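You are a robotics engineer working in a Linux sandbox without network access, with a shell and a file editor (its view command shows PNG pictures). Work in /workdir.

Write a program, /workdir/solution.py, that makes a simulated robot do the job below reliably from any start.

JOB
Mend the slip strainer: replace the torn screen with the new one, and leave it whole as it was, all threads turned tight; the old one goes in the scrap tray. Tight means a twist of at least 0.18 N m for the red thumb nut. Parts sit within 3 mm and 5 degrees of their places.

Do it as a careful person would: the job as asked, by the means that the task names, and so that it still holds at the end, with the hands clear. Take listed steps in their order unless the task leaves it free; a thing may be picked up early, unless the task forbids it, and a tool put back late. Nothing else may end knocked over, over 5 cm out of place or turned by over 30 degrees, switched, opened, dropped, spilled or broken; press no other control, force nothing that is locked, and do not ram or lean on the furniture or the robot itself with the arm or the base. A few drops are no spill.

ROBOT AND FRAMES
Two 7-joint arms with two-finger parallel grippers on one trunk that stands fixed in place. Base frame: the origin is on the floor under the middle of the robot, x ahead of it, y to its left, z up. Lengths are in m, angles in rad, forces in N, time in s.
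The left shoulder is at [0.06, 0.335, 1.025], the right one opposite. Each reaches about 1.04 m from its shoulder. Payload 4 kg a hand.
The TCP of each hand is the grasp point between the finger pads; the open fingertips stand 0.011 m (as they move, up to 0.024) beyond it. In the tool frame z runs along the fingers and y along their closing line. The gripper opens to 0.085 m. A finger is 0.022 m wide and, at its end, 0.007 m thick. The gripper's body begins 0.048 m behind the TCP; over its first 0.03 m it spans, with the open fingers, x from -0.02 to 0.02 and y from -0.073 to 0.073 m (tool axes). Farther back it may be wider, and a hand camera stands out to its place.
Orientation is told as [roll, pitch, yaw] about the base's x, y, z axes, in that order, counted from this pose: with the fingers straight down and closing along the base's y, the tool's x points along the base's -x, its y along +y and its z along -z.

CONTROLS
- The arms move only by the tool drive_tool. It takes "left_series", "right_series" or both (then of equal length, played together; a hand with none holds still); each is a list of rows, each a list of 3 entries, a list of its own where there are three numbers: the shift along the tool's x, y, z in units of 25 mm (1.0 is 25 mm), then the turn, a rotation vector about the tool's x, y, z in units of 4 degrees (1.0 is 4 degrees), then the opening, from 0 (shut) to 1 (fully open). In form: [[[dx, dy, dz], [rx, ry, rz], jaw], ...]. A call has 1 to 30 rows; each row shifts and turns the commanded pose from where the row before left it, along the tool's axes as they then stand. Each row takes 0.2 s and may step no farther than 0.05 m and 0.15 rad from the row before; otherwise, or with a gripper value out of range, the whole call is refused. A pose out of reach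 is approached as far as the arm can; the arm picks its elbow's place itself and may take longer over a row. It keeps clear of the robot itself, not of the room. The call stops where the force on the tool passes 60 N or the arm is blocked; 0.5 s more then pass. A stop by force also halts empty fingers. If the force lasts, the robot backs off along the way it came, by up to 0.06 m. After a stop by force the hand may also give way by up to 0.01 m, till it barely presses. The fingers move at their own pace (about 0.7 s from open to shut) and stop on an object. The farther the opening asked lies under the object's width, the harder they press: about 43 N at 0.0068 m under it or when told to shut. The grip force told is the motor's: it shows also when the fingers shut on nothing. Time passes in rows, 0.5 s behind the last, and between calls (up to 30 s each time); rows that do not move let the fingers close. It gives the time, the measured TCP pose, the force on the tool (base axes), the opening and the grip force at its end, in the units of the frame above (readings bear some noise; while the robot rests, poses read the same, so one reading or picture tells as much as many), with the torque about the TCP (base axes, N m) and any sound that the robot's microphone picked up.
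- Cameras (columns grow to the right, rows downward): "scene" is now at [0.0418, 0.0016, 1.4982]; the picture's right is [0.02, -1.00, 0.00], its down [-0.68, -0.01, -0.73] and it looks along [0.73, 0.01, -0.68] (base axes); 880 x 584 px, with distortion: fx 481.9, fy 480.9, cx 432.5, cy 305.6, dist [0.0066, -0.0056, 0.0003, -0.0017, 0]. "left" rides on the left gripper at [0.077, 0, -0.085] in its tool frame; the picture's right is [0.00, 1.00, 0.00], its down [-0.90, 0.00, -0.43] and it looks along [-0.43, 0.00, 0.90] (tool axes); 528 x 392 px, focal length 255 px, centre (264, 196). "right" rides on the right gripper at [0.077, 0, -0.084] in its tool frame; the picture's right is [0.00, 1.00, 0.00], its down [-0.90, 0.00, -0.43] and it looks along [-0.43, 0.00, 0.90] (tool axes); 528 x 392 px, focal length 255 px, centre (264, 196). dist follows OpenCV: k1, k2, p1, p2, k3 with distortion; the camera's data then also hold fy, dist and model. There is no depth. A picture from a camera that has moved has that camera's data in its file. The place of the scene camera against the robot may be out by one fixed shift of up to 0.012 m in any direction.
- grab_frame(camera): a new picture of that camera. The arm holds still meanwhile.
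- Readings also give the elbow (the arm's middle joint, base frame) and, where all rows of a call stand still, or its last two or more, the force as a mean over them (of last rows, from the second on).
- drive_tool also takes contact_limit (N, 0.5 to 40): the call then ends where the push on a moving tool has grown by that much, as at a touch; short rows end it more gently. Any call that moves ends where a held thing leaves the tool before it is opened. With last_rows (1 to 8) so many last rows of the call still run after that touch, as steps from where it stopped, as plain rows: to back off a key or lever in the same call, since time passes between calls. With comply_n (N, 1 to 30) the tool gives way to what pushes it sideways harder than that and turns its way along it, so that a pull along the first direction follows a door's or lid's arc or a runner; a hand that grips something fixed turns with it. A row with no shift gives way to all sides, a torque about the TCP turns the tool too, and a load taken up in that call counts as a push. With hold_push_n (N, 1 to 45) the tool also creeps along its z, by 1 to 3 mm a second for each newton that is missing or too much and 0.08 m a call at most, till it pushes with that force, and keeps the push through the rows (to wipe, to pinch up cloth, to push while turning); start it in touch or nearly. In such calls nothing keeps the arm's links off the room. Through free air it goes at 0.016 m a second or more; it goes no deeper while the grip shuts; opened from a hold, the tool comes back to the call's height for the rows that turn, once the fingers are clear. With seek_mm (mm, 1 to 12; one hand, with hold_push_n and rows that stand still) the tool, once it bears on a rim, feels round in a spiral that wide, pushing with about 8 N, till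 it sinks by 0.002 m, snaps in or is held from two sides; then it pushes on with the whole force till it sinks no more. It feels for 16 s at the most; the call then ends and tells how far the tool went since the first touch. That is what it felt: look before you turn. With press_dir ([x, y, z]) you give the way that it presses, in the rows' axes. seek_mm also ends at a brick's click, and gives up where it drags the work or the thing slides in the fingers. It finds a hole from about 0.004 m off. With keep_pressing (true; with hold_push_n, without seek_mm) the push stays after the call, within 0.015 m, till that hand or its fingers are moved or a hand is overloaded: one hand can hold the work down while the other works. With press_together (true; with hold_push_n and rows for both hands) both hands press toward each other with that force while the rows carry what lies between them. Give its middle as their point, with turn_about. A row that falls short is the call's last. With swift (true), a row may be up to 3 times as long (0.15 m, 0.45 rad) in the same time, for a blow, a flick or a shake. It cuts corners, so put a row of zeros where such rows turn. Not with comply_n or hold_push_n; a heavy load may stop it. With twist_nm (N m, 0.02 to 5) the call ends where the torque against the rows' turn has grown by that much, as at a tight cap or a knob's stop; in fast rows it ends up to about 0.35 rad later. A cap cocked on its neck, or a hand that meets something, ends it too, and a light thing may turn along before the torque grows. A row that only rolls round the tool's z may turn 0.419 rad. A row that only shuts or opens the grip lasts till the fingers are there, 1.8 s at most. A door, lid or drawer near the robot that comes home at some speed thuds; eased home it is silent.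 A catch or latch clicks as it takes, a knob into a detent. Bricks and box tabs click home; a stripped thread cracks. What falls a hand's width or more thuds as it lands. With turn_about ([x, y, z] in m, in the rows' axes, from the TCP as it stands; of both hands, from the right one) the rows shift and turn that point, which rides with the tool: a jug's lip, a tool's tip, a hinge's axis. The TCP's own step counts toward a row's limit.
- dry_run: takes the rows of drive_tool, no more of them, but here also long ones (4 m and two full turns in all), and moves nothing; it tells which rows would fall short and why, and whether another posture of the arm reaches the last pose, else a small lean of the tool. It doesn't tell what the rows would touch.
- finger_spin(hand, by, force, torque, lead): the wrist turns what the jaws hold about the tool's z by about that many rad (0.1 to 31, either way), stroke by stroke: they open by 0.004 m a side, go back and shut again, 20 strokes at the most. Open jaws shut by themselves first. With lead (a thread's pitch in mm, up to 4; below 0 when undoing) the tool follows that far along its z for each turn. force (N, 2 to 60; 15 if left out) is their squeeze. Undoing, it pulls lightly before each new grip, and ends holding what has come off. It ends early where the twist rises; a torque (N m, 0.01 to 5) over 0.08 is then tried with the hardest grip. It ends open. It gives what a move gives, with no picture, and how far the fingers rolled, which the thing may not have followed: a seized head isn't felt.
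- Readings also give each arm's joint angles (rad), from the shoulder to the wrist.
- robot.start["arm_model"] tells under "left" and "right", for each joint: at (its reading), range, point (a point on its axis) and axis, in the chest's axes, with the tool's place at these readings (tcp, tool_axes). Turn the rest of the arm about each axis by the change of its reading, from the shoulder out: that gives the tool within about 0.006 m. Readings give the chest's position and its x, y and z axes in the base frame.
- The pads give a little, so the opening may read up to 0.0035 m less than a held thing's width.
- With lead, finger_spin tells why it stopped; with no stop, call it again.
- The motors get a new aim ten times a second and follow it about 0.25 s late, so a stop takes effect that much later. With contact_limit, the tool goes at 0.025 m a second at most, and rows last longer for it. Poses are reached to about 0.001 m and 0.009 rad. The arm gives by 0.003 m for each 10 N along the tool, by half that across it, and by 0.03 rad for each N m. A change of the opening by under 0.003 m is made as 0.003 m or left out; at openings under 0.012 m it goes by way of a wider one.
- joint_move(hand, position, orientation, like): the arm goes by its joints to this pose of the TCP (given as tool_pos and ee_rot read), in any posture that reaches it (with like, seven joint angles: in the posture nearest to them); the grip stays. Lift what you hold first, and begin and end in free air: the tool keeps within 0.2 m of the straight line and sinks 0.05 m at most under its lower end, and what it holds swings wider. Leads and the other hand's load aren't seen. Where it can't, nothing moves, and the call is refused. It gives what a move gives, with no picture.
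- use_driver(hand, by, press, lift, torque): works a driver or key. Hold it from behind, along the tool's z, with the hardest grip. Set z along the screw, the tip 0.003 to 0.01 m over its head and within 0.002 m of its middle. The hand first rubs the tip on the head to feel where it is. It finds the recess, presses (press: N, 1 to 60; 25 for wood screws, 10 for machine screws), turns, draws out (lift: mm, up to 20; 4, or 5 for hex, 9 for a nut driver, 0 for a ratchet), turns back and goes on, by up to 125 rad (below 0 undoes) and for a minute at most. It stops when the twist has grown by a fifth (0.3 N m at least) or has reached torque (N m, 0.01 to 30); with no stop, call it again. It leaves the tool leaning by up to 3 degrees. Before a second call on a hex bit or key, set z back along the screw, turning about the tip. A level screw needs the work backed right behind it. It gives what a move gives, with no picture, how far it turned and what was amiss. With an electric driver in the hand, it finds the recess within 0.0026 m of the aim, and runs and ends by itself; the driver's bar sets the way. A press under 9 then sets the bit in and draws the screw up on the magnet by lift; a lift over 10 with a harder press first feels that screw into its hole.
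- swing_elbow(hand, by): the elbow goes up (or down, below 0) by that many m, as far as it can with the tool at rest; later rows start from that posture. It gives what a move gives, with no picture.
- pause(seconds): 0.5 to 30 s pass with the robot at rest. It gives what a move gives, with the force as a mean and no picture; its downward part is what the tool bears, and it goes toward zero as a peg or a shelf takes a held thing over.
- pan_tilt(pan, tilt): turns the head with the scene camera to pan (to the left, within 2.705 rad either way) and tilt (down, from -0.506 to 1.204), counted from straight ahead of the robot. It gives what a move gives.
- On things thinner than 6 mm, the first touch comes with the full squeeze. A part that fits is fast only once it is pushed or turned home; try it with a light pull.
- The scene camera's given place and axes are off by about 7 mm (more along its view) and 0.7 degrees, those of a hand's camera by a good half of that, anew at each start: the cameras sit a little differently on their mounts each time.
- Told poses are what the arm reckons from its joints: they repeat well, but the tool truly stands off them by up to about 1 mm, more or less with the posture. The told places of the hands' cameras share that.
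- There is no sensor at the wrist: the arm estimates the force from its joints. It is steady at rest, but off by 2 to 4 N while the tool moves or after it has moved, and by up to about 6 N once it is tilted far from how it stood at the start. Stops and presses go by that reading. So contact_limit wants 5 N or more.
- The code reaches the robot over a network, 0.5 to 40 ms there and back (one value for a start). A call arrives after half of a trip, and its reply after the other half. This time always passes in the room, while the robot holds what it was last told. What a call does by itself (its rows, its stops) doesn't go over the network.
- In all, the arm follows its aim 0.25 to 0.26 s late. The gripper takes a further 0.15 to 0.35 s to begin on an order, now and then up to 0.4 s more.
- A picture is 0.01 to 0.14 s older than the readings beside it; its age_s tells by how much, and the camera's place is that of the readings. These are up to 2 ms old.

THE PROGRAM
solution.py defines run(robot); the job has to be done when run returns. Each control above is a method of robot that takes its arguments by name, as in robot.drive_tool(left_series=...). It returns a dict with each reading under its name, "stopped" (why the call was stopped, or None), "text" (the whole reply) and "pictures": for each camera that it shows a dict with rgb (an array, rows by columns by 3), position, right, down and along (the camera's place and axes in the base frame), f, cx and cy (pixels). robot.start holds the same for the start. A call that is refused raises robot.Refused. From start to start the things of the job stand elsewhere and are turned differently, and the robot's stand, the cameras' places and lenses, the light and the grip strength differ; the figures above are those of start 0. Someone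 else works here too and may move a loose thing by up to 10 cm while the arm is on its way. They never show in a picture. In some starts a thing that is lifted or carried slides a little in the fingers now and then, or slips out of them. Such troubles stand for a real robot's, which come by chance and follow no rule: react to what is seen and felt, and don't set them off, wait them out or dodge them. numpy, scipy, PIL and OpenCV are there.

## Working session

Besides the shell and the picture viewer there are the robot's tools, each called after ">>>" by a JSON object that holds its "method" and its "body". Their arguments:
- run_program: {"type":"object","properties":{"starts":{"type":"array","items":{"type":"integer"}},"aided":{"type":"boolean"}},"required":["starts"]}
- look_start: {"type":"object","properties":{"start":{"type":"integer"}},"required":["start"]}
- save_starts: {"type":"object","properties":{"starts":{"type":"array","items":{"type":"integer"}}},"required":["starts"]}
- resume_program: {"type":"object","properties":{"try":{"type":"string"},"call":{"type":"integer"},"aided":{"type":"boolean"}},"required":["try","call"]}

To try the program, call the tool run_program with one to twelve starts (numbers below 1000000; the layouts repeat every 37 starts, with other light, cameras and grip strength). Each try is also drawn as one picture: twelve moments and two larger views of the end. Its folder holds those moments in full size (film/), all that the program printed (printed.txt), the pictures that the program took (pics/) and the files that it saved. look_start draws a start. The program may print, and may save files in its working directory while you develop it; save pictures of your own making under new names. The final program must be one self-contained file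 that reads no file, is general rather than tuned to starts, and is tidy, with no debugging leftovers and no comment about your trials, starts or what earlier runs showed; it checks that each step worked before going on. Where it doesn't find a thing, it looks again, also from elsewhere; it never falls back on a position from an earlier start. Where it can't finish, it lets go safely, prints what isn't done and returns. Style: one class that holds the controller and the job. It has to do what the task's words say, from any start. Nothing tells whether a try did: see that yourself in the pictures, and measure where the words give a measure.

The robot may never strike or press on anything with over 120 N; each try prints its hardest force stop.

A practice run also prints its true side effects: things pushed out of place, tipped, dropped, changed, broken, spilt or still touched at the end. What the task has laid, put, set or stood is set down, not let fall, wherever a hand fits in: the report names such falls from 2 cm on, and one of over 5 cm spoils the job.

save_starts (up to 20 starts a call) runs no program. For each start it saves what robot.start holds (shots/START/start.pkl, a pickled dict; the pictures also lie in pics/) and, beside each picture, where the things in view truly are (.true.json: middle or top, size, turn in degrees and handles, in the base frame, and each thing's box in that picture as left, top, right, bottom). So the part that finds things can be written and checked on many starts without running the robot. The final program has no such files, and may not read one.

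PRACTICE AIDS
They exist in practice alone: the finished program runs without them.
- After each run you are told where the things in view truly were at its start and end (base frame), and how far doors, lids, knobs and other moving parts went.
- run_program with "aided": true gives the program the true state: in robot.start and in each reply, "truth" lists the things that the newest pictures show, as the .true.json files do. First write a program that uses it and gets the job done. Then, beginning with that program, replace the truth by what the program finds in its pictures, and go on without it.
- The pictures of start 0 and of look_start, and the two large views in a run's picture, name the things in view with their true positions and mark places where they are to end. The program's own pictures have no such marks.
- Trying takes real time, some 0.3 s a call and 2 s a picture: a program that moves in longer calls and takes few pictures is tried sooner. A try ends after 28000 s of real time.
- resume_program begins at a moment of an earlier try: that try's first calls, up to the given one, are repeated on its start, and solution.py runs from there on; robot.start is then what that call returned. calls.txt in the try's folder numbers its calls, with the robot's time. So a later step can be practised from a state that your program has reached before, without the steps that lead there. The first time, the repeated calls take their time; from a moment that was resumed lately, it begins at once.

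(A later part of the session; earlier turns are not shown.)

>>> {"method": "run_program", "body": {"starts": [1007,1009,1004,1010], "aided": true}}

```text
start 1007: the program ran to its end; ended at 1382 s after 471 calls; force stops 0; side effects: none; picture: runs/015_start1007/film.png
truly, at the start (base frame, m): strainer stand middle [0.663, 0.028, 0.811], turned -106.0 degrees; new screen middle [0.795, 0.236, 0.76], turned -170.0 degrees; brush bridge middle [0.663, 0.028, 0.853], turned -106.0 degrees; red thumb nut middle [0.686, 0.109, 0.876], turned -106.0 degrees; red thumb nut middle [0.639, -0.054, 0.876], turned -106.0 degrees; torn screen middle [0.663, 0.028, 0.827], turned -106.0 degrees; mend scrap top [0.65, -0.228, 0.744], turned -90.0 degrees; square rod middle [0.605, 0.324, 0.781], turned -90.0 degrees; square rod middle [0.605, 0.36, 0.781], turned -90.0 degrees; square rod middle [0.605, 0.396, 0.781], turned -90.0 degrees; scrap tray middle [0.65, -0.228, 0.754], turned -90.0 degrees; rod block middle [0.605, 0.36, 0.752], turned -90.0 degrees; upturned bud vase middle [0.745, 0.36, 0.799], turned -90.0 degrees; bisque collar middle [0.745, 0.36, 0.755], turned -90.0 degrees
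truly, at the end (base frame, m): strainer stand middle [0.663, 0.027, 0.811], turned -106.0 degrees; new screen middle [0.795, 0.236, 0.76], turned -170.0 degrees; brush bridge middle [0.66, 0.19, 0.781], turned -91.0 degrees; red thumb nut middle [0.571, 0.128, 0.748], turned -134.0 degrees; red thumb nut middle [0.541, 0.069, 0.748], turned -45.0 degrees; torn screen middle [0.663, 0.027, 0.827], turned -106.0 degrees; mend scrap top [0.65, -0.228, 0.744], turned -90.0 degrees; square rod middle [0.605, 0.397, 0.781], turned -90.0 degrees; square rod middle [0.605, 0.361, 0.781], turned -90.0 degrees; square rod middle [0.605, 0.325, 0.781], turned -90.0 degrees
again the brush bridge is not where it was
again the right hand met something on its way down
again the right hand met something on its way down
calls 471 time 1382 cpu 141

start 1009: the program ran to its end; ended at 1029 s after 338 calls; force stops 0; side effects: none; picture: runs/015_start1009/film.png
truly, at the start (base frame, m): strainer stand middle [0.588, 0.079, 0.811], turned -77.0 degrees; new screen middle [0.756, 0.213, 0.76], turned 90.0 degrees; brush bridge middle [0.588, 0.079, 0.853], turned -77.0 degrees; red thumb nut middle [0.569, 0.162, 0.876], turned -77.0 degrees; red thumb nut middle [0.607, -0.003, 0.876], turned -77.0 degrees; torn screen middle [0.588, 0.079, 0.827], turned -77.0 degrees; mend scrap top [0.65, -0.228, 0.744], turned -90.0 degrees; square rod middle [0.605, 0.324, 0.781], turned -90.0 degrees; square rod middle [0.605, 0.36, 0.781], turned -90.0 degrees; square rod middle [0.605, 0.396, 0.781], turned -90.0 degrees; rod block middle [0.605, 0.36, 0.752], turned -90.0 degrees; upturned bud vase middle [0.745, 0.36, 0.799], turned -90.0 degrees; bisque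 collar middle [0.745, 0.36, 0.755], turned -90.0 degrees
truly, at the end (base frame, m): strainer stand middle [0.588, 0.079, 0.811], turned -77.0 degrees; new screen middle [0.756, 0.213, 0.76], turned 90.0 degrees; brush bridge middle [0.562, -0.083, 0.781], turned -37.0 degrees; red thumb nut middle [0.581, 0.249, 0.748], turned -90.0 degrees; red thumb nut middle [0.514, -0.072, 0.748], turned -47.0 degrees; torn screen middle [0.588, 0.08, 0.827], turned -77.0 degrees; mend scrap top [0.647, -0.229, 0.744], turned -89.0 degrees; square rod middle [0.605, 0.396, 0.781], turned -90.0 degrees; square rod middle [0.605, 0.36, 0.781], turned -90.0 degrees; square rod middle [0.605, 0.324, 0.781], turned -90.0 degrees
calls 338 time 1029 cpu 118

start 1004: the program ran to its end; ended at 1172 s after 399 calls; force stops 0; side effects: none; picture: runs/015_start1004/film.png
truly, at the start (base frame, m): strainer stand middle [0.633, 0.022, 0.811], turned -90.0 degrees; new screen middle [0.824, 0.179, 0.76], turned 33.0 degrees; brush bridge middle [0.633, 0.022, 0.853], turned -90.0 degrees; red thumb nut middle [0.634, 0.107, 0.876], turned -90.0 degrees; red thumb nut middle [0.633, -0.063, 0.876], turned -90.0 degrees; torn screen middle [0.633, 0.022, 0.827], turned -90.0 degrees; mend scrap top [0.724, -0.221, 0.744], turned 134.0 degrees; square rod middle [0.655, 0.274, 0.781], turned -90.0 degrees; square rod middle [0.655, 0.31, 0.781], turned -90.0 degrees; square rod middle [0.655, 0.346, 0.781], turned -90.0 degrees; rod block middle [0.655, 0.31, 0.752], turned -90.0 degrees; scrap tray middle [0.724, -0.221, 0.754], turned 134.0 degrees
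truly, at the end (base frame, m): strainer stand middle [0.633, 0.021, 0.811], turned -90.0 degrees; new screen middle [0.824, 0.179, 0.76], turned 33.0 degrees; brush bridge middle [0.661, 0.19, 0.781], turned -30.0 degrees; red thumb nut middle [0.57, 0.168, 0.748], turned -121.0 degrees; red thumb nut middle [0.59, -0.139, 0.748], turned 76.0 degrees; torn screen middle [0.633, 0.02, 0.827], turned -91.0 degrees; mend scrap top [0.724, -0.221, 0.744], turned 134.0 degrees
calls 399 time 1172 cpu 136

start 1010: the program ran to its end; ended at 953 s after 290 calls; force stops 0; side effects: mend bridge is still touched; picture: runs/015_start1010/film.png
truly, at the start (base frame, m): strainer stand middle [0.639, 0.092, 0.811], turned -100.0 degrees; new screen middle [0.827, 0.124, 0.76], turned 99.0 degrees; brush bridge middle [0.639, 0.092, 0.853], turned -100.0 degrees; red thumb nut middle [0.653, 0.175, 0.876], turned -100.0 degrees; red thumb nut middle [0.625, 0.008, 0.876], turned -100.0 degrees; torn screen middle [0.639, 0.092, 0.827], turned -100.0 degrees; mend scrap top [0.7, -0.178, 0.744], turned -90.0 degrees; scrap tray middle [0.7, -0.178, 0.754], turned -90.0 degrees
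truly, at the end (base frame, m): strainer stand middle [0.639, 0.092, 0.811], turned -100.0 degrees; new screen middle [0.827, 0.124, 0.76], turned 99.0 degrees; brush bridge middle [0.587, 0.262, 1.193], turned -74.0 degrees; red thumb nut middle [0.581, 0.261, 0.748], turned -1.0 degrees; red thumb nut middle [0.571, -0.091, 0.748], turned -45.0 degrees; torn screen middle [0.639, 0.092, 0.827], turned -100.0 degrees; mend scrap top [0.7, -0.178, 0.744], turned -90.0 degrees; square rod middle [0.655, 0.374, 0.781], turned -90.0 degrees
toss the left hand does not reach its goal
again the left hand does not reach its goal
again the left hand does not reach its goal
again the left hand does not reach its goal
again the left hand does not reach its goal
again the left hand does not reach its goal
Traceback (most recent call last):
  File "solution.py", line 1601, in run
    (globals().get('experiment') or StrainerRepair.run)(job)
    ~~~~~~~~~~~~~~~~~~~~~~~~~~~~~~~~~~~~~~~~~~~~~~~~~~~^^^^^
  File "solution.py", line 1676, in experiment
    tidy(j, j.bridge)
    ~~~~^^^^^^^^^^^^^
  File "solution.py", line 1639, in tidy
    raise RuntimeError('not tidied')
RuntimeError: not tidied

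calls 290 time 953 cpu 103
```

```bash
cd /workdir && for s in 1007 1009 1004 1010; do echo == $s; grep -n "TOSS\|= examine\|REFUSED\|!! [a-z_]* \|plan_r\|hand_over\|= close_in F\|= set_down F" runs/015_start$s/log.txt | grep -v "!! \(pick\|place\|advance\)" | cut -c1-170; done
```

```text
== 1007
325:TOSS brush bridge [0.6298 0.2229 0.9278 y95 l31.2]
339:  = examine brush bridge True [0.6175 0.2031 0.7960 y-89 l0.0] ERR [-0.5, 1.1, 0.0] yaw 0.2 tilt 0 (5.3s)
351:  = examine brush bridge True [0.6174 0.2030 0.7960 y-89 l0.0] ERR [-0.6, 1.0, 0.0] yaw 0.3 tilt 0 (3.9s)
387:TOSS brush bridge [0.6554 0.2233 0.8505 y-85 l44.0]
401:  = examine brush bridge True [0.6943 0.1759 0.7960 y-77 l0.0] ERR [-0.7, -0.1, 0.0] yaw 0.3 tilt 0 (5.2s)
414:  = examine brush bridge True [0.6945 0.1761 0.7960 y-77 l0.0] ERR [-0.5, 0.1, 0.0] yaw 0.3 tilt 0 (3.8s)
451:TOSS brush bridge [0.6538 0.2234 1.0111 y-89 l42.8]
470:  = examine brush bridge True [0.5385 0.2128 0.7621 y61 l120.4] ERR [-0.9, 1.4, 0.7] yaw 9.3 tilt 117 (4.7s)
483:  = examine brush bridge True [0.5381 0.2125 0.7615 y-120 l118.0] ERR [-1.1, 0.8, -0.4] yaw 8.3 tilt 117 (3.8s)
488:    = plan_righting left lean 2.06 (0.0s)
509:      !! close_in InterruptedError the brush bridge is not where it was
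524:  = examine brush bridge True [0.5373 0.2127 0.7614 y-118 l117.6] ERR [-1.8, 1.1, -0.7] yaw 9.6 tilt 117 (5.2s)
537:  = examine brush bridge True [0.5378 0.2127 0.7614 y-119 l117.7] ERR [-1.4, 1.1, -0.6] yaw 9.1 tilt 117 (3.8s)
542:    = plan_righting left lean 1.81 (0.0s)
571:    > hand_over brush bridge
611:    > hand_over brush bridge
641:      !! hand_over InterruptedError the right hand met something on its way down
653:    > hand_over brush bridge
688:      !! hand_over InterruptedError the right hand met something on its way down
700:    > hand_over brush bridge
818:TOSS brush bridge [0.6544 0.2243 0.8751 y-85 l33.6]
832:  = examine brush bridge True [0.6592 0.1905 0.7960 y-91 l0.0] ERR [-0.8, 0.5, 0.0] yaw -0.3 tilt 0 (5.7s)
845:  = examine brush bridge True [0.6594 0.1903 0.7960 y-91 l0.0] ERR [-0.6, 0.3, 0.0] yaw -0.3 tilt 0 (3.9s)
== 1009
329:TOSS brush bridge [0.6249 -0.0832 0.9245 y-80 l37.3]
343:  = examine brush bridge True [0.6483 -0.0807 0.7960 y66 l0.0] ERR [-0.7, 1.3, 0.0] yaw 0.1 tilt 0 (5.2s)
356:  = examine brush bridge True [0.6486 -0.0809 0.7960 y66 l0.0] ERR [-0.4, 1.1, 0.0] yaw 0.1 tilt 0 (3.6s)
395:TOSS brush bridge [0.5776 -0.0925 0.8623 y98 l39.6]
409:  = examine brush bridge True [0.5751 -0.0837 0.7960 y-75 l0.0] ERR [0.1, 1.3, 0.0] yaw -0.3 tilt 0 (5.4s)
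421:  = examine brush bridge True [0.5752 -0.0838 0.7960 y-75 l0.0] ERR [0.2, 1.2, 0.0] yaw -0.2 tilt 0 (3.8s)
458:TOSS brush bridge [0.6108 -0.0867 0.9085 y-81 l47.3]
474:  = examine brush bridge True [0.5858 -0.0700 0.8003 y123 l6.1] ERR [-0.6, 1.5, 0.3] yaw -0.4 tilt 6 (5.7s)
486:  = examine brush bridge True [0.5857 -0.0702 0.8001 y123 l5.9] ERR [-0.6, 1.3, 0.2] yaw -0.4 tilt 6 (4.0s)
594:TOSS brush bridge [0.5940 -0.0888 0.8873 y101 l28.1]
608:  = examine brush bridge True [0.5617 -0.0818 0.7960 y-37 l0.0] ERR [-0.3, 1.2, 0.0] yaw -0.0 tilt 0 (5.4s)
620:  = examine brush bridge True [0.5617 -0.0820 0.7960 y-37 l0.0] ERR [-0.3, 1.0, 0.0] yaw -0.0 tilt 0 (3.9s)
== 1004
330:TOSS brush bridge [0.6592 0.1894 0.9205 y-88 l32.1]
345:  = examine brush bridge True [0.6824 0.2158 0.8059 y-84 l28.4] ERR [0.9, 0.3, -0.3] yaw 3.6 tilt 29 (5.6s)
358:  = examine brush bridge True [0.6827 0.2159 0.8060 y-84 l28.8] ERR [1.1, 0.6, -0.2] yaw 3.7 tilt 29 (3.9s)
469:TOSS brush bridge [0.6609 0.1869 0.9020 y-82 l19.2]
483:  = examine brush bridge True [0.6640 0.2058 0.8065 y-81 l18.4] ERR [0.1, -0.6, -0.7] yaw -0.4 tilt 18 (5.0s)
495:  = examine brush bridge True [0.6642 0.2059 0.8067 y-81 l18.7] ERR [0.4, -0.4, -0.5] yaw -0.4 tilt 18 (3.7s)
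594:TOSS brush bridge [0.6607 0.1902 0.9179 y92 l46.9]
609:  = examine brush bridge True [0.6969 0.1829 0.7960 y79 l0.0] ERR [0.9, -0.1, 0.0] yaw 0.4 tilt 0 (5.8s)
622:  = examine brush bridge True [0.6970 0.1827 0.7960 y80 l0.0] ERR [1.0, -0.3, 0.0] yaw 0.5 tilt 0 (3.9s)
657:TOSS brush bridge [0.6605 0.1888 0.9203 y-88 l39.1]
672:  = examine brush bridge True [0.6595 0.1547 0.8005 y-53 l7.4] ERR [0.5, -0.2, -0.4] yaw -0.3 tilt 8 (5.2s)
685:  = examine brush bridge True [0.6593 0.1548 0.8006 y-53 l7.5] ERR [0.3, -0.1, -0.3] yaw -0.3 tilt 8 (4.0s)
== 1010
317:TOSS brush bridge [0.6756 0.2727 0.8781 y100 l26.0]
331:  = examine brush bridge True [0.6551 0.2575 0.7960 y-71 l0.0] ERR [0.1, -0.5, 0.0] yaw -0.1 tilt 0 (5.3s)
343:  = examine brush bridge True [0.6548 0.2578 0.7960 y-71 l0.0] ERR [-0.2, -0.2, 0.0] yaw 0.0 tilt 0 (3.9s)
377:TOSS brush bridge [0.6768 0.2727 0.8787 y-79 l17.7]
391:  = examine brush bridge True [0.6860 0.2588 0.7960 y-80 l0.0] ERR [0.0, -0.2, -0.0] yaw 0.3 tilt 0 (5.6s)
405:  = examine brush bridge True [0.6860 0.2588 0.7960 y-80 l0.0] ERR [0.0, -0.2, 0.0] yaw 0.4 tilt 0 (3.8s)
441:TOSS brush bridge [0.6761 0.2743 0.9163 y-80 l43.2]
456:  = examine brush bridge True [0.6708 0.2417 0.7960 y-58 l0.0] ERR [0.8, -0.3, 0.0] yaw -0.4 tilt 0 (5.5s)
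469:  = examine brush bridge True [0.6707 0.2417 0.7960 y-58 l0.0] ERR [0.7, -0.3, 0.0] yaw -0.4 tilt 0 (3.6s)
```

```bash
cd /workdir && sed -n '488,510p;542,745p' runs/015_start1007/log.txt | grep -v "\. fit" | cut -c1-190 | grep -v "drive_ [lr][0-9]*  t.*w 0.04[67].*j7 [-0-9.]* *$" | head -150; echo; sed -n '495,530p' runs/015_start1010/log.txt | cut -c1-200
```

```text
    = plan_righting left lean 2.06 (0.0s)
    > close_in brush bridge
      #265 drive_ l3  t 904 [0.4935 0.2246 0.9445] [-0.    0.35  2.89] F [ 0.  0. -0.] w 0.0850 j7 0.03  
      #267 look left (pic 68)
      = track brush bridge True [0.5374 0.2126 0.7617 y-119 l118.7] ERR [-1.9, 0.9, -0.1] yaw 8.9 tilt 117 (0.0s)
      #268 drive_ l13 {'contact_limit': 8} t 909 [0.5654 0.2056 0.8853] [0.1  0.   2.47] F [ 1.  0. -1.] w 0.0472 j7 0.50  
      #271 look left (pic 69)
      = track brush bridge True [0.5372 0.2128 0.7616 y-118 l118.3] ERR [-2.0, 1.3, -0.3] yaw 10.2 tilt 117 (0.0s)
      #274 drive_ l12 {'contact_limit': 8} t 916 [0.5623 0.2026 0.8243] [0.11 0.01 2.47] F [ 1.  2. -1.] w 0.0472 j7 0.51  
      #277 look left (pic 70)
      = track brush bridge False [0.5372 0.2128 0.7616 y-118 l118.3] ERR [-2.0, 1.3, -0.3] yaw 10.2 tilt 117 (0.0s)
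      !! close_in InterruptedError the brush bridge is not where it was
    !! pick InterruptedError the brush bridge is not where it was
    = plan_righting left lean 1.81 (0.0s)
    > close_in brush bridge
      #293 drive_ l3  t 961 [0.4924 0.2246 0.9457] [-0.    0.34  2.89] F [0. 1. 0.] w 0.0850 j7 -0.05  
      #295 look left (pic 77)
      = track brush bridge True [0.5377 0.2124 0.7617 y-119 l118.8] ERR [-1.5, 0.8, -0.1] yaw 9.2 tilt 117 (0.0s)
      #296 drive_ l12 {'contact_limit': 8} t 966 [0.5621 0.2087 0.8862] [0.1  0.26 2.5 ] F [0. 0. 1.] w 0.0472 j7 0.56  
      #298 look left (pic 78)
      = track brush bridge True [0.5382 0.2124 0.7617 y-118 l119.1] ERR [-1.1, 0.9, 0.0] yaw 9.9 tilt 117 (0.0s)
      #301 drive_ l13 {'contact_limit': 8} t 973 [0.5585 0.2047 0.8268] [0.11 0.27 2.51] F [ 2.  1. -0.] w 0.0472 j7 0.57  
      #303 look left (pic 79)
      = track brush bridge True [0.5380 0.2125 0.7615 y-119 l117.9] ERR [-1.2, 0.9, -0.5] yaw 9.4 tilt 117 (0.1s)
    = close_in True (0.4s)
    #304 drive_ l5  t 976 [0.5585 0.2047 0.8276] [0.11 0.27 2.5 ] F [ 2.  2. -0.] w 0.0101 j7 0.58  
  > place brush bridge table
    #305 drive_ l9  t 978 [0.5588 0.2046 0.8661] [0.11 0.27 2.5 ] F [ 0.  0. -4.] w 0.0101 j7 0.56  
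    #306 look left (pic 80)
    = watch_load [0.5383 0.2125 0.8000 y-119 l117.9] ERR [-0.9, 0.8, -0.0] yaw 9.3 tilt 117 hold [-0.0382 -0.0001  0.0583] (0.4s)
    = choose_goal table None (0.4s)
    = choose_goal table None (0.4s)
    > hand_over brush bridge
      #307 drive_ l8  t 982 [0.5583 0.2052 0.9546] [0.11 0.27 2.5 ] F [ 0.  0. -3.] w 0.0101 j7 0.54  
      #308 drive_ l10  t 984 [0.5861 0.0129 0.9552] [0.01 0.02 2.29] F [ 1.  1. -2.] w 0.0101 j7 0.23  
      #309 drive_ l14  t 988 [0.5782 0.0176 1.1301] [0.01 0.02 2.29] F [ 0.  1. -2.] w 0.0101 j7 0.28  
      #310 drive_ l3  t 989 [0.5688 0.014  1.1304] [0.   0.   2.28] F [-0.  1. -1.] w 0.0101 j7 0.28  
      #311 look left (pic 81)
      = watch_load [0.5417 0.0458 1.0575 y-139 l110.1] ERR [-3.0, 4.2, -12.4] yaw 0.4 tilt 102 hold [-0.0418 -0.0002  0.0729] (0.5s)
      #312 drive_ l4  t 991 [0.5689 0.0135 1.1305] [-0.    0.    2.56] F [ 0.  0. -2.] w 0.0101 j7 0.00  
      #313 drive_ l10  t 993 [0.5896 0.0837 1.1376] [0.86 0.47 2.78] F [ 0.  2. -4.] w 0.0101 j7 0.56  
      #314 drive_ l17  t 997 [0.5897 0.0837 1.138 ] [ 0.01 -0.95 -1.58] F [ 1.  2. -5.] w 0.0101 j7 -1.45  
      #315 look left (pic 82)
      = watch_load [0.5896 0.0190 1.0620 y-0 l98.0] ERR [0.5, 7.8, -59.9] yaw 0.7 tilt 47 hold [ 0.0238 -0.0002  0.0969] (0.5s)
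      #316 drive_ r5  t 999 [ 0.3298 -0.4705  1.1017] [ 0.   0.  -1.2] F [ 0. -0.  1.] w 0.0456 j7 2.43  
      #317 drive_ r19  t 1003 [ 0.33   -0.4706  1.1016] [ 0.   -0.    2.66] F [ 0. -1.  1.] w 0.0456 j7 0.00  
      #318 drive_ r21  t 1008 [ 0.5918 -0.0999  1.0469] [-1.73 -0.48 -3.06] F [2. 1. 1.] w 0.0456 j7 0.40  
      #319 drive_ r20  t 1013 [ 0.5919 -0.0998  1.0467] [1.71 0.01 0.  ] F [2. 2. 1.] w 0.0456 j7 -2.24  
      #320 drive_ r13 {'contact_limit': 8} t 1016 [ 0.59   -0.0403  1.0542] [1.71 0.   0.  ] F [2. 0. 1.] w 0.0456 j7 -2.22  
      #321 drive_ r3  t 1017 [ 0.5898 -0.0396  1.0534] [1.71 0.01 0.01] F [2. 1. 2.] w 0.0456 j7 -2.23  
      #322 drive_ r12 {'contact_limit': 8} t 1020 [0.5899 0.0176 1.0618] [1.71 0.01 0.01] F [ 2. -3.  1.] w 0.0460 j7 -2.21  
      #325 drive_ r5  t 1024 [0.589  0.0212 1.0615] [1.7  0.01 0.01] F [ 2. -1.  1.] w 0.0000 j7 -2.22  
      #331 drive_ l12  t 1046 [0.5905 0.0841 1.1375] [ 0.95 -0.09 -3.07] F [ 1.  2. -4.] w 0.0101 j7 -0.07  
      #332 drive_ l10  t 1048 [0.5366 0.0333 1.1308] [-0.   -0.   -3.03] F [ 1.  1. -2.] w 0.0101 j7 -0.72  
      #333 drive_ l9  t 1050 [0.5362 0.033  1.1301] [-0.    0.    2.28] F [ 2.  0. -2.] w 0.0101 j7 0.21  
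      #334 look left (pic 83)
      = watch_load [0.5212 0.0513 1.0449 y-139 l125.8] ERR [-4.8, 6.0, -10.3] yaw -0.1 tilt 128 hold [-0.0236 -0.0002  0.0852] (0.5s)
    = choose_goal table None (0.4s)
    = choose_goal table None (0.4s)
    > hand_over brush bridge
      #335 drive_ l4  t 1053 [0.569  0.0131 1.1303] [-0.   -0.    2.28] F [ 1.  1. -2.] w 0.0101 j7 0.27  
      #336 look left (pic 84)
      = watch_load [0.5535 0.0318 1.0445 y-139 l125.7] ERR [-4.6, 6.5, -10.7] yaw 0.2 tilt 128 hold [-0.0241 -0.0002  0.0858] (0.4s)
      #337 drive_ l4  t 1055 [0.569  0.0131 1.13  ] [ 0.   -0.    2.54] F [ 2. -1. -2.] w 0.0101 j7 0.01  
      #338 drive_ l11  t 1058 [0.5895 0.0874 1.1495] [1.   0.53 2.84] F [-0.  2. -4.] w 0.0101 j7 0.62  
      #339 drive_ l17  t 1062 [0.59   0.0878 1.1493] [ 0.01 -1.09 -1.58] F [-1.  1. -4.] w 0.0101 j7 -1.39  
      #340 look left (pic 85)
      = watch_load [0.5901 0.0122 1.1166 y1 l74.7] ERR [-0.0, 0.7, -9.4] yaw 0.6 tilt 65 hold [-0.006  -0.0003  0.0822] (0.5s)
      #345 drive_ r13 {'contact_limit': 8} t 1080 [ 0.5904 -0.0457  1.1332] [ 1.3  -0.    0.01] F [2. 1. 3.] w 0.0472 j7 -2.68  
      #348 drive_ r12 {'contact_limit': 8} t 1084 [ 0.5912 -0.0277  1.1263] [ 1.3 -0.   0. ] F [1. 2. 3.] w 0.0472 j7 -2.66 stopped in row 6 (right hand): the force on the tool changed by as
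      #355 drive_ l12  t 1106 [0.5916 0.0924 1.1461] [ 1.07 -0.16 -3.05] F [ 1.  1. -4.] w 0.0101 j7 -0.07  
      #356 drive_ l11  t 1109 [0.537  0.0334 1.1305] [ 0.   -0.   -2.96] F [ 0.  1. -1.] w 0.0101 j7 -0.81  
      #357 drive_ l10  t 1111 [0.5373 0.0332 1.1303] [-0.   -0.    2.28] F [-1.  2. -2.] w 0.0101 j7 0.19  
      !! hand_over InterruptedError the right hand met something on its way down
    !! place InterruptedError the right hand met something on its way down
  !! advance InterruptedError the right hand met something on its way down
> advance brush bridge table
  > place brush bridge table
    #358 drive_ l9  t 1114 [0.5369 0.0332 1.1689] [-0.   -0.    2.28] F [ 1. -1. -1.] w 0.0101 j7 0.23  
    #359 look left (pic 86)
    = watch_load [0.5208 0.0530 1.0795 y-138 l125.9] ERR [-6.2, 7.9, -13.7] yaw 0.7 tilt 129 hold [-0.0254 -0.0005  0.0895] (0.5s)
    = choose_goal table None (0.4s)
    = choose_goal table None (0.4s)
    > hand_over brush bridge
      #360 drive_ l3  t 1116 [0.544  0.0294 1.1682] [-0.    0.01  2.28] F [ 1.  1. -2.] w 0.0101 j7 0.31  
      #361 look left (pic 87)
      = watch_load [0.5282 0.0489 1.0776 y-139 l126.5] ERR [-5.9, 7.7, -14.5] yaw -0.2 tilt 129 hold [-0.0259 -0.0003  0.0904] (0.5s)
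      #362 drive_ l6  t 1119 [0.5688 0.013  1.13  ] [ 0.01 -0.    2.28] F [ 0.  1. -2.] w 0.0101 j7 0.31  
      #363 look left (pic 88)
      = watch_load [0.5518 0.0329 1.0396 y-137 l125.8] ERR [-6.2, 7.8, -15.6] yaw 1.6 tilt 129 hold [-0.026  -0.0006  0.0904] (0.4s)
      #364 drive_ l5  t 1121 [0.5688 0.0129 1.1312] [ 0.   -0.01  2.59] F [ 1.  1. -3.] w 0.0101 j7 0.00  
      #365 drive_ l11  t 1123 [0.5907 0.0917 1.1489] [1.02 0.48 2.86] F [ 0.  2. -4.] w 0.0101 j7 0.72  
      #366 drive_ l17  t 1127 [0.5909 0.092  1.1481] [ 0.02 -1.09 -1.59] F [ 0.  3. -4.] w 0.0101 j7 -1.31  
      #367 look left (pic 89)
      = watch_load [0.5909 0.0173 1.1035 y1 l90.6] ERR [0.7, 1.3, -17.4] yaw 1.1 tilt 66 hold [0.0049 0.     0.0869] (0.5s)
      #372 drive_ r13 {'contact_limit': 8} t 1146 [ 0.5916 -0.0407  1.1027] [ 1.58 -0.01  0.01] F [ 2. -0.  1.] w 0.0472 j7 -2.39  
      #375 drive_ r13 {'contact_limit': 8} t 1150 [ 0.5921 -0.0253  1.1029] [ 1.58 -0.    0.02] F [2. 2. 1.] w 0.0472 j7 -2.40 stopped in row 6 (right hand): the force on the tool changed by
      #382 drive_ l11  t 1172 [0.5919 0.0975 1.148 ] [ 1.08 -0.22 -3.02] F [ 1.  2. -4.] w 0.0101 j7 -0.04  
      #383 drive_ l11  t 1174 [0.5376 0.0338 1.1301] [-0.    0.   -2.89] F [ 2.  1. -2.] w 0.0101 j7 -0.81  
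      #384 drive_ l10  t 1177 [0.5373 0.0338 1.1296] [-0.    0.    2.28] F [ 2.  0. -2.] w 0.0101 j7 0.25  
      !! hand_over InterruptedError the right hand met something on its way down
    !! place InterruptedError the right hand met something on its way down
  !! advance InterruptedError the right hand met something on its way down
> advance brush bridge table
  > place brush bridge table
    #385 drive_ l9  t 1179 [0.5368 0.0336 1.1688] [-0.    0.    2.28] F [ 2. -0. -3.] w 0.0101 j7 0.27  
    #386 look left (pic 90)
    = watch_load [0.5297 0.0420 1.0938 y-139 l131.6] ERR [2.0, -2.5, 7.7] yaw -0.4 tilt 129 hold [-0.011   0.0002  0.075 ] (0.5s)
    = choose_goal table None (0.4s)
    = choose_goal table None (0.4s)
    > hand_over brush bridge
      #387 drive_ l3  t 1182 [0.5434 0.0299 1.1669] [-0.    0.    2.27] F [-0.  0. -3.] w 0.0101 j7 0.31  
      #388 look left (pic 91)
      = watch_load [0.5364 0.0385 1.0914 y-140 l131.7] ERR [1.6, -3.1, 6.4] yaw -0.2 tilt 129 hold [-0.0115  0.0002  0.0754] (0.5s)
      #389 drive_ l6  t 1184 [0.5698 0.0132 1.1308] [0.   0.   2.28] F [ 2.  2. -2.] w 0.0101 j7 0.30  
      #390 look left (pic 92)
      = watch_load [0.5619 0.0215 1.0553 y-139 l131.5] ERR [2.2, -3.0, 7.3] yaw 0.2 tilt 129 hold [-0.0114  0.0004  0.0755] (0.5s)
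      #391 drive_ l5  t 1186 [0.5701 0.0131 1.131 ] [0.   0.   2.58] F [ 1. -0. -2.] w 0.0101 j7 0.01  
      #392 drive_ l12  t 1189 [0.5901 0.0721 1.1518] [1.06 0.49 2.88] F [ 0.  2. -4.] w 0.0101 j7 0.74  
      #393 drive_ l17  t 1193 [0.5902 0.072  1.1523] [-0.01 -1.13 -1.56] F [ 0.  2. -4.] w 0.0101 j7 -1.31  
      #394 look left (pic 93)
      = watch_load [0.5907 -0.0012 1.1307 y0 l66.6] ERR [0.6, 7.6, -0.3] yaw 0.2 tilt 64 hold [-0.0114  0.0004  0.0755] (0.5s)
      #399 drive_ r12 {'contact_limit': 8} t 1212 [ 0.5912 -0.0555  1.1543] [1.16 0.   0.01] F [1. 0. 3.] w 0.0472 j7 -2.85  
      #402 drive_ r13 {'contact_limit': 8} t 1217 [ 0.5909 -0.0009  1.13  ] [1.16 0.   0.  ] F [ 1. -0.  1.] w 0.0472 j7 -2.84  
      #405 drive_ r5  t 1221 [ 0.591  -0.0013  1.1291] [ 1.16  0.   -0.  ] F [ 3. -0.  2.] w 0.0277 j7 -2.83  
      #411 drive_ r21  t 1242 [ 0.591  -0.001   1.1301] [-1.14 -0.29  3.01] F [-2.  1. -1.] w 0.0277 j7 -0.08  
      #412 drive_ r12  t 1245 [ 0.5371 -0.0337  1.1302] [-0.    0.    2.83] F [ 1. -1. -0.] w 0.0277 j7 -0.87  
      #413 drive_ r10  t 1248 [ 0.5363 -0.0333  1.1297] [-0.    0.   -2.28] F [-0. -0. -1.] w 0.0277 j7 0.25  
      #414 look right (pic 94)
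      = watch_load [0.5373 -0.0329 1.1373 y-130 l2.6] ERR [-1.2, -0.4, 0.3] yaw -0.2 tilt 2 hold [ 0.001   0.0005 -0.0076] (0.5s)
    = choose_goal table [0.5400 0.2000 0.7960 y-105 l0.0] (0.4s)
    > set_down brush bridge table
      #415 drive_ r3  t 1250 [ 0.5369 -0.022   1.1301] [ 0.    0.   -2.26] F [-0. -2. -2.] w 0.0277 j7 0.26  
      #416 look right (pic 95)

  = close_in True (8.4s)
  #264 drive_ l5  t 918 [0.6698 0.2433 0.7971] [0.   0.25 2.13] F [2. 0. 2.] w 0.0276 j7 1.35  
#265 drive_ l6  t 920 [0.6696 0.2433 0.8276] [0.   0.25 2.13] F [ 1.  0. -1.] w 0.0276 j7 1.32  
#266 drive_ l17  t 924 [0.6695 0.2448 1.0392] [0.   0.25 2.13] F [ 1.  0. -2.] w 0.0276 j7 1.12  
#267 drive_ l8  t 928 [0.638  0.2714 1.0387] [0.47 0.52 1.89] F [ 1. -0.  1.] w 0.0276 j7 1.22  
#268 drive_ l3  t 928 [0.638  0.2713 1.0389] [0.46 0.52 1.89] F [1. 0. 1.] w 0.0276 j7 1.22  
#269 drive_ l3  t 930 [0.6381 0.2714 1.0389] [0.47 0.52 1.89] F [ 2. -0.  1.] w 0.0276 j7 1.22  
#270 drive_ l3  t 931 [0.6381 0.2714 1.0388] [0.47 0.52 1.89] F [ 2. -0.  1.] w 0.0276 j7 1.22  
> advance brush bridge table
  > place brush bridge table
    #271 drive_ l9  t 932 [0.6339 0.2697 1.0548] [0.45 0.52 1.88] F [1. 1. 0.] w 0.0276 j7 1.17  
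    #272 drive_ l6  t 933 [0.6315 0.2701 1.0608] [0.45 0.52 1.88] F [ 2. -0.  0.] w 0.0276 j7 1.16  
    #273 drive_ l5  t 934 [0.6299 0.2694 1.0647] [0.46 0.53 1.89] F [ 2. -0.  1.] w 0.0276 j7 1.16  
    #274 drive_ l5  t 935 [0.6289 0.2696 1.0689] [0.46 0.53 1.89] F [2. 0. 1.] w 0.0276 j7 1.15  
    !! place InterruptedError the left hand does not reach its goal
  !! advance InterruptedError the left hand does not reach its goal
> advance brush bridge table
  > place brush bridge table
    #275 drive_ l9  t 936 [0.6251 0.269  1.0824] [0.44 0.53 1.89] F [ 2.  1. -0.] w 0.0276 j7 1.11  
    #276 drive_ l7  t 937 [0.6228 0.2684 1.087 ] [0.44 0.53 1.89] F [2. 1. 1.] w 0.0276 j7 1.12  
    #277 drive_ l6  t 938 [0.6214 0.2676 1.091 ] [0.44 0.53 1.89] F [2. 1. 1.] w 0.0276 j7 1.12  
    #278 drive_ l5  t 940 [0.6186 0.2699 1.1077] [0.43 0.55 1.9 ] F [0. 0. 0.] w 0.0276 j7 1.16  
    !! place InterruptedError the left hand does not reach its goal
  !! advance InterruptedError the left hand does not reach its goal
> advance brush bridge table
  > place brush bridge table
    #279 drive_ l9  t 941 [0.6185 0.2699 1.1077] [0.43 0.55 1.9 ] F [-0. -0.  0.] w 0.0276 j7 1.16  
    #280 drive_ l9  t 942 [0.6155 0.2694 1.1182] [0.42 0.55 1.9 ] F [ 0. -1.  0.] w 0.0276 j7 1.10  
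    #281 drive_ l7  t 943 [0.6134 0.2697 1.1262] [0.41 0.56 1.91] F [ 1. -2.  0.] w 0.0276 j7 1.06  
    #282 drive_ l6  t 944 [0.6115 0.2692 1.137 ] [0.4  0.56 1.91] F [2. 0. 1.] w 0.0276 j7 1.02  
    !! place InterruptedError the left hand does not reach its goal
  !! advance InterruptedError the left hand does not reach its goal
> advance brush bridge table
  > place brush bridge table
    #283 drive_ l9  t 946 [0.6079 0.269  1.1489] [0.39 0.57 1.91] F [ 3.  0. -1.] w 0.0276 j7 1.04  
    #284 drive_ l7  t 946 [0.6061 0.2686 1.154 ] [0.39 0.57 1.91] F [ 1. -0.  0.] w 0.0276 j7 1.03  
```

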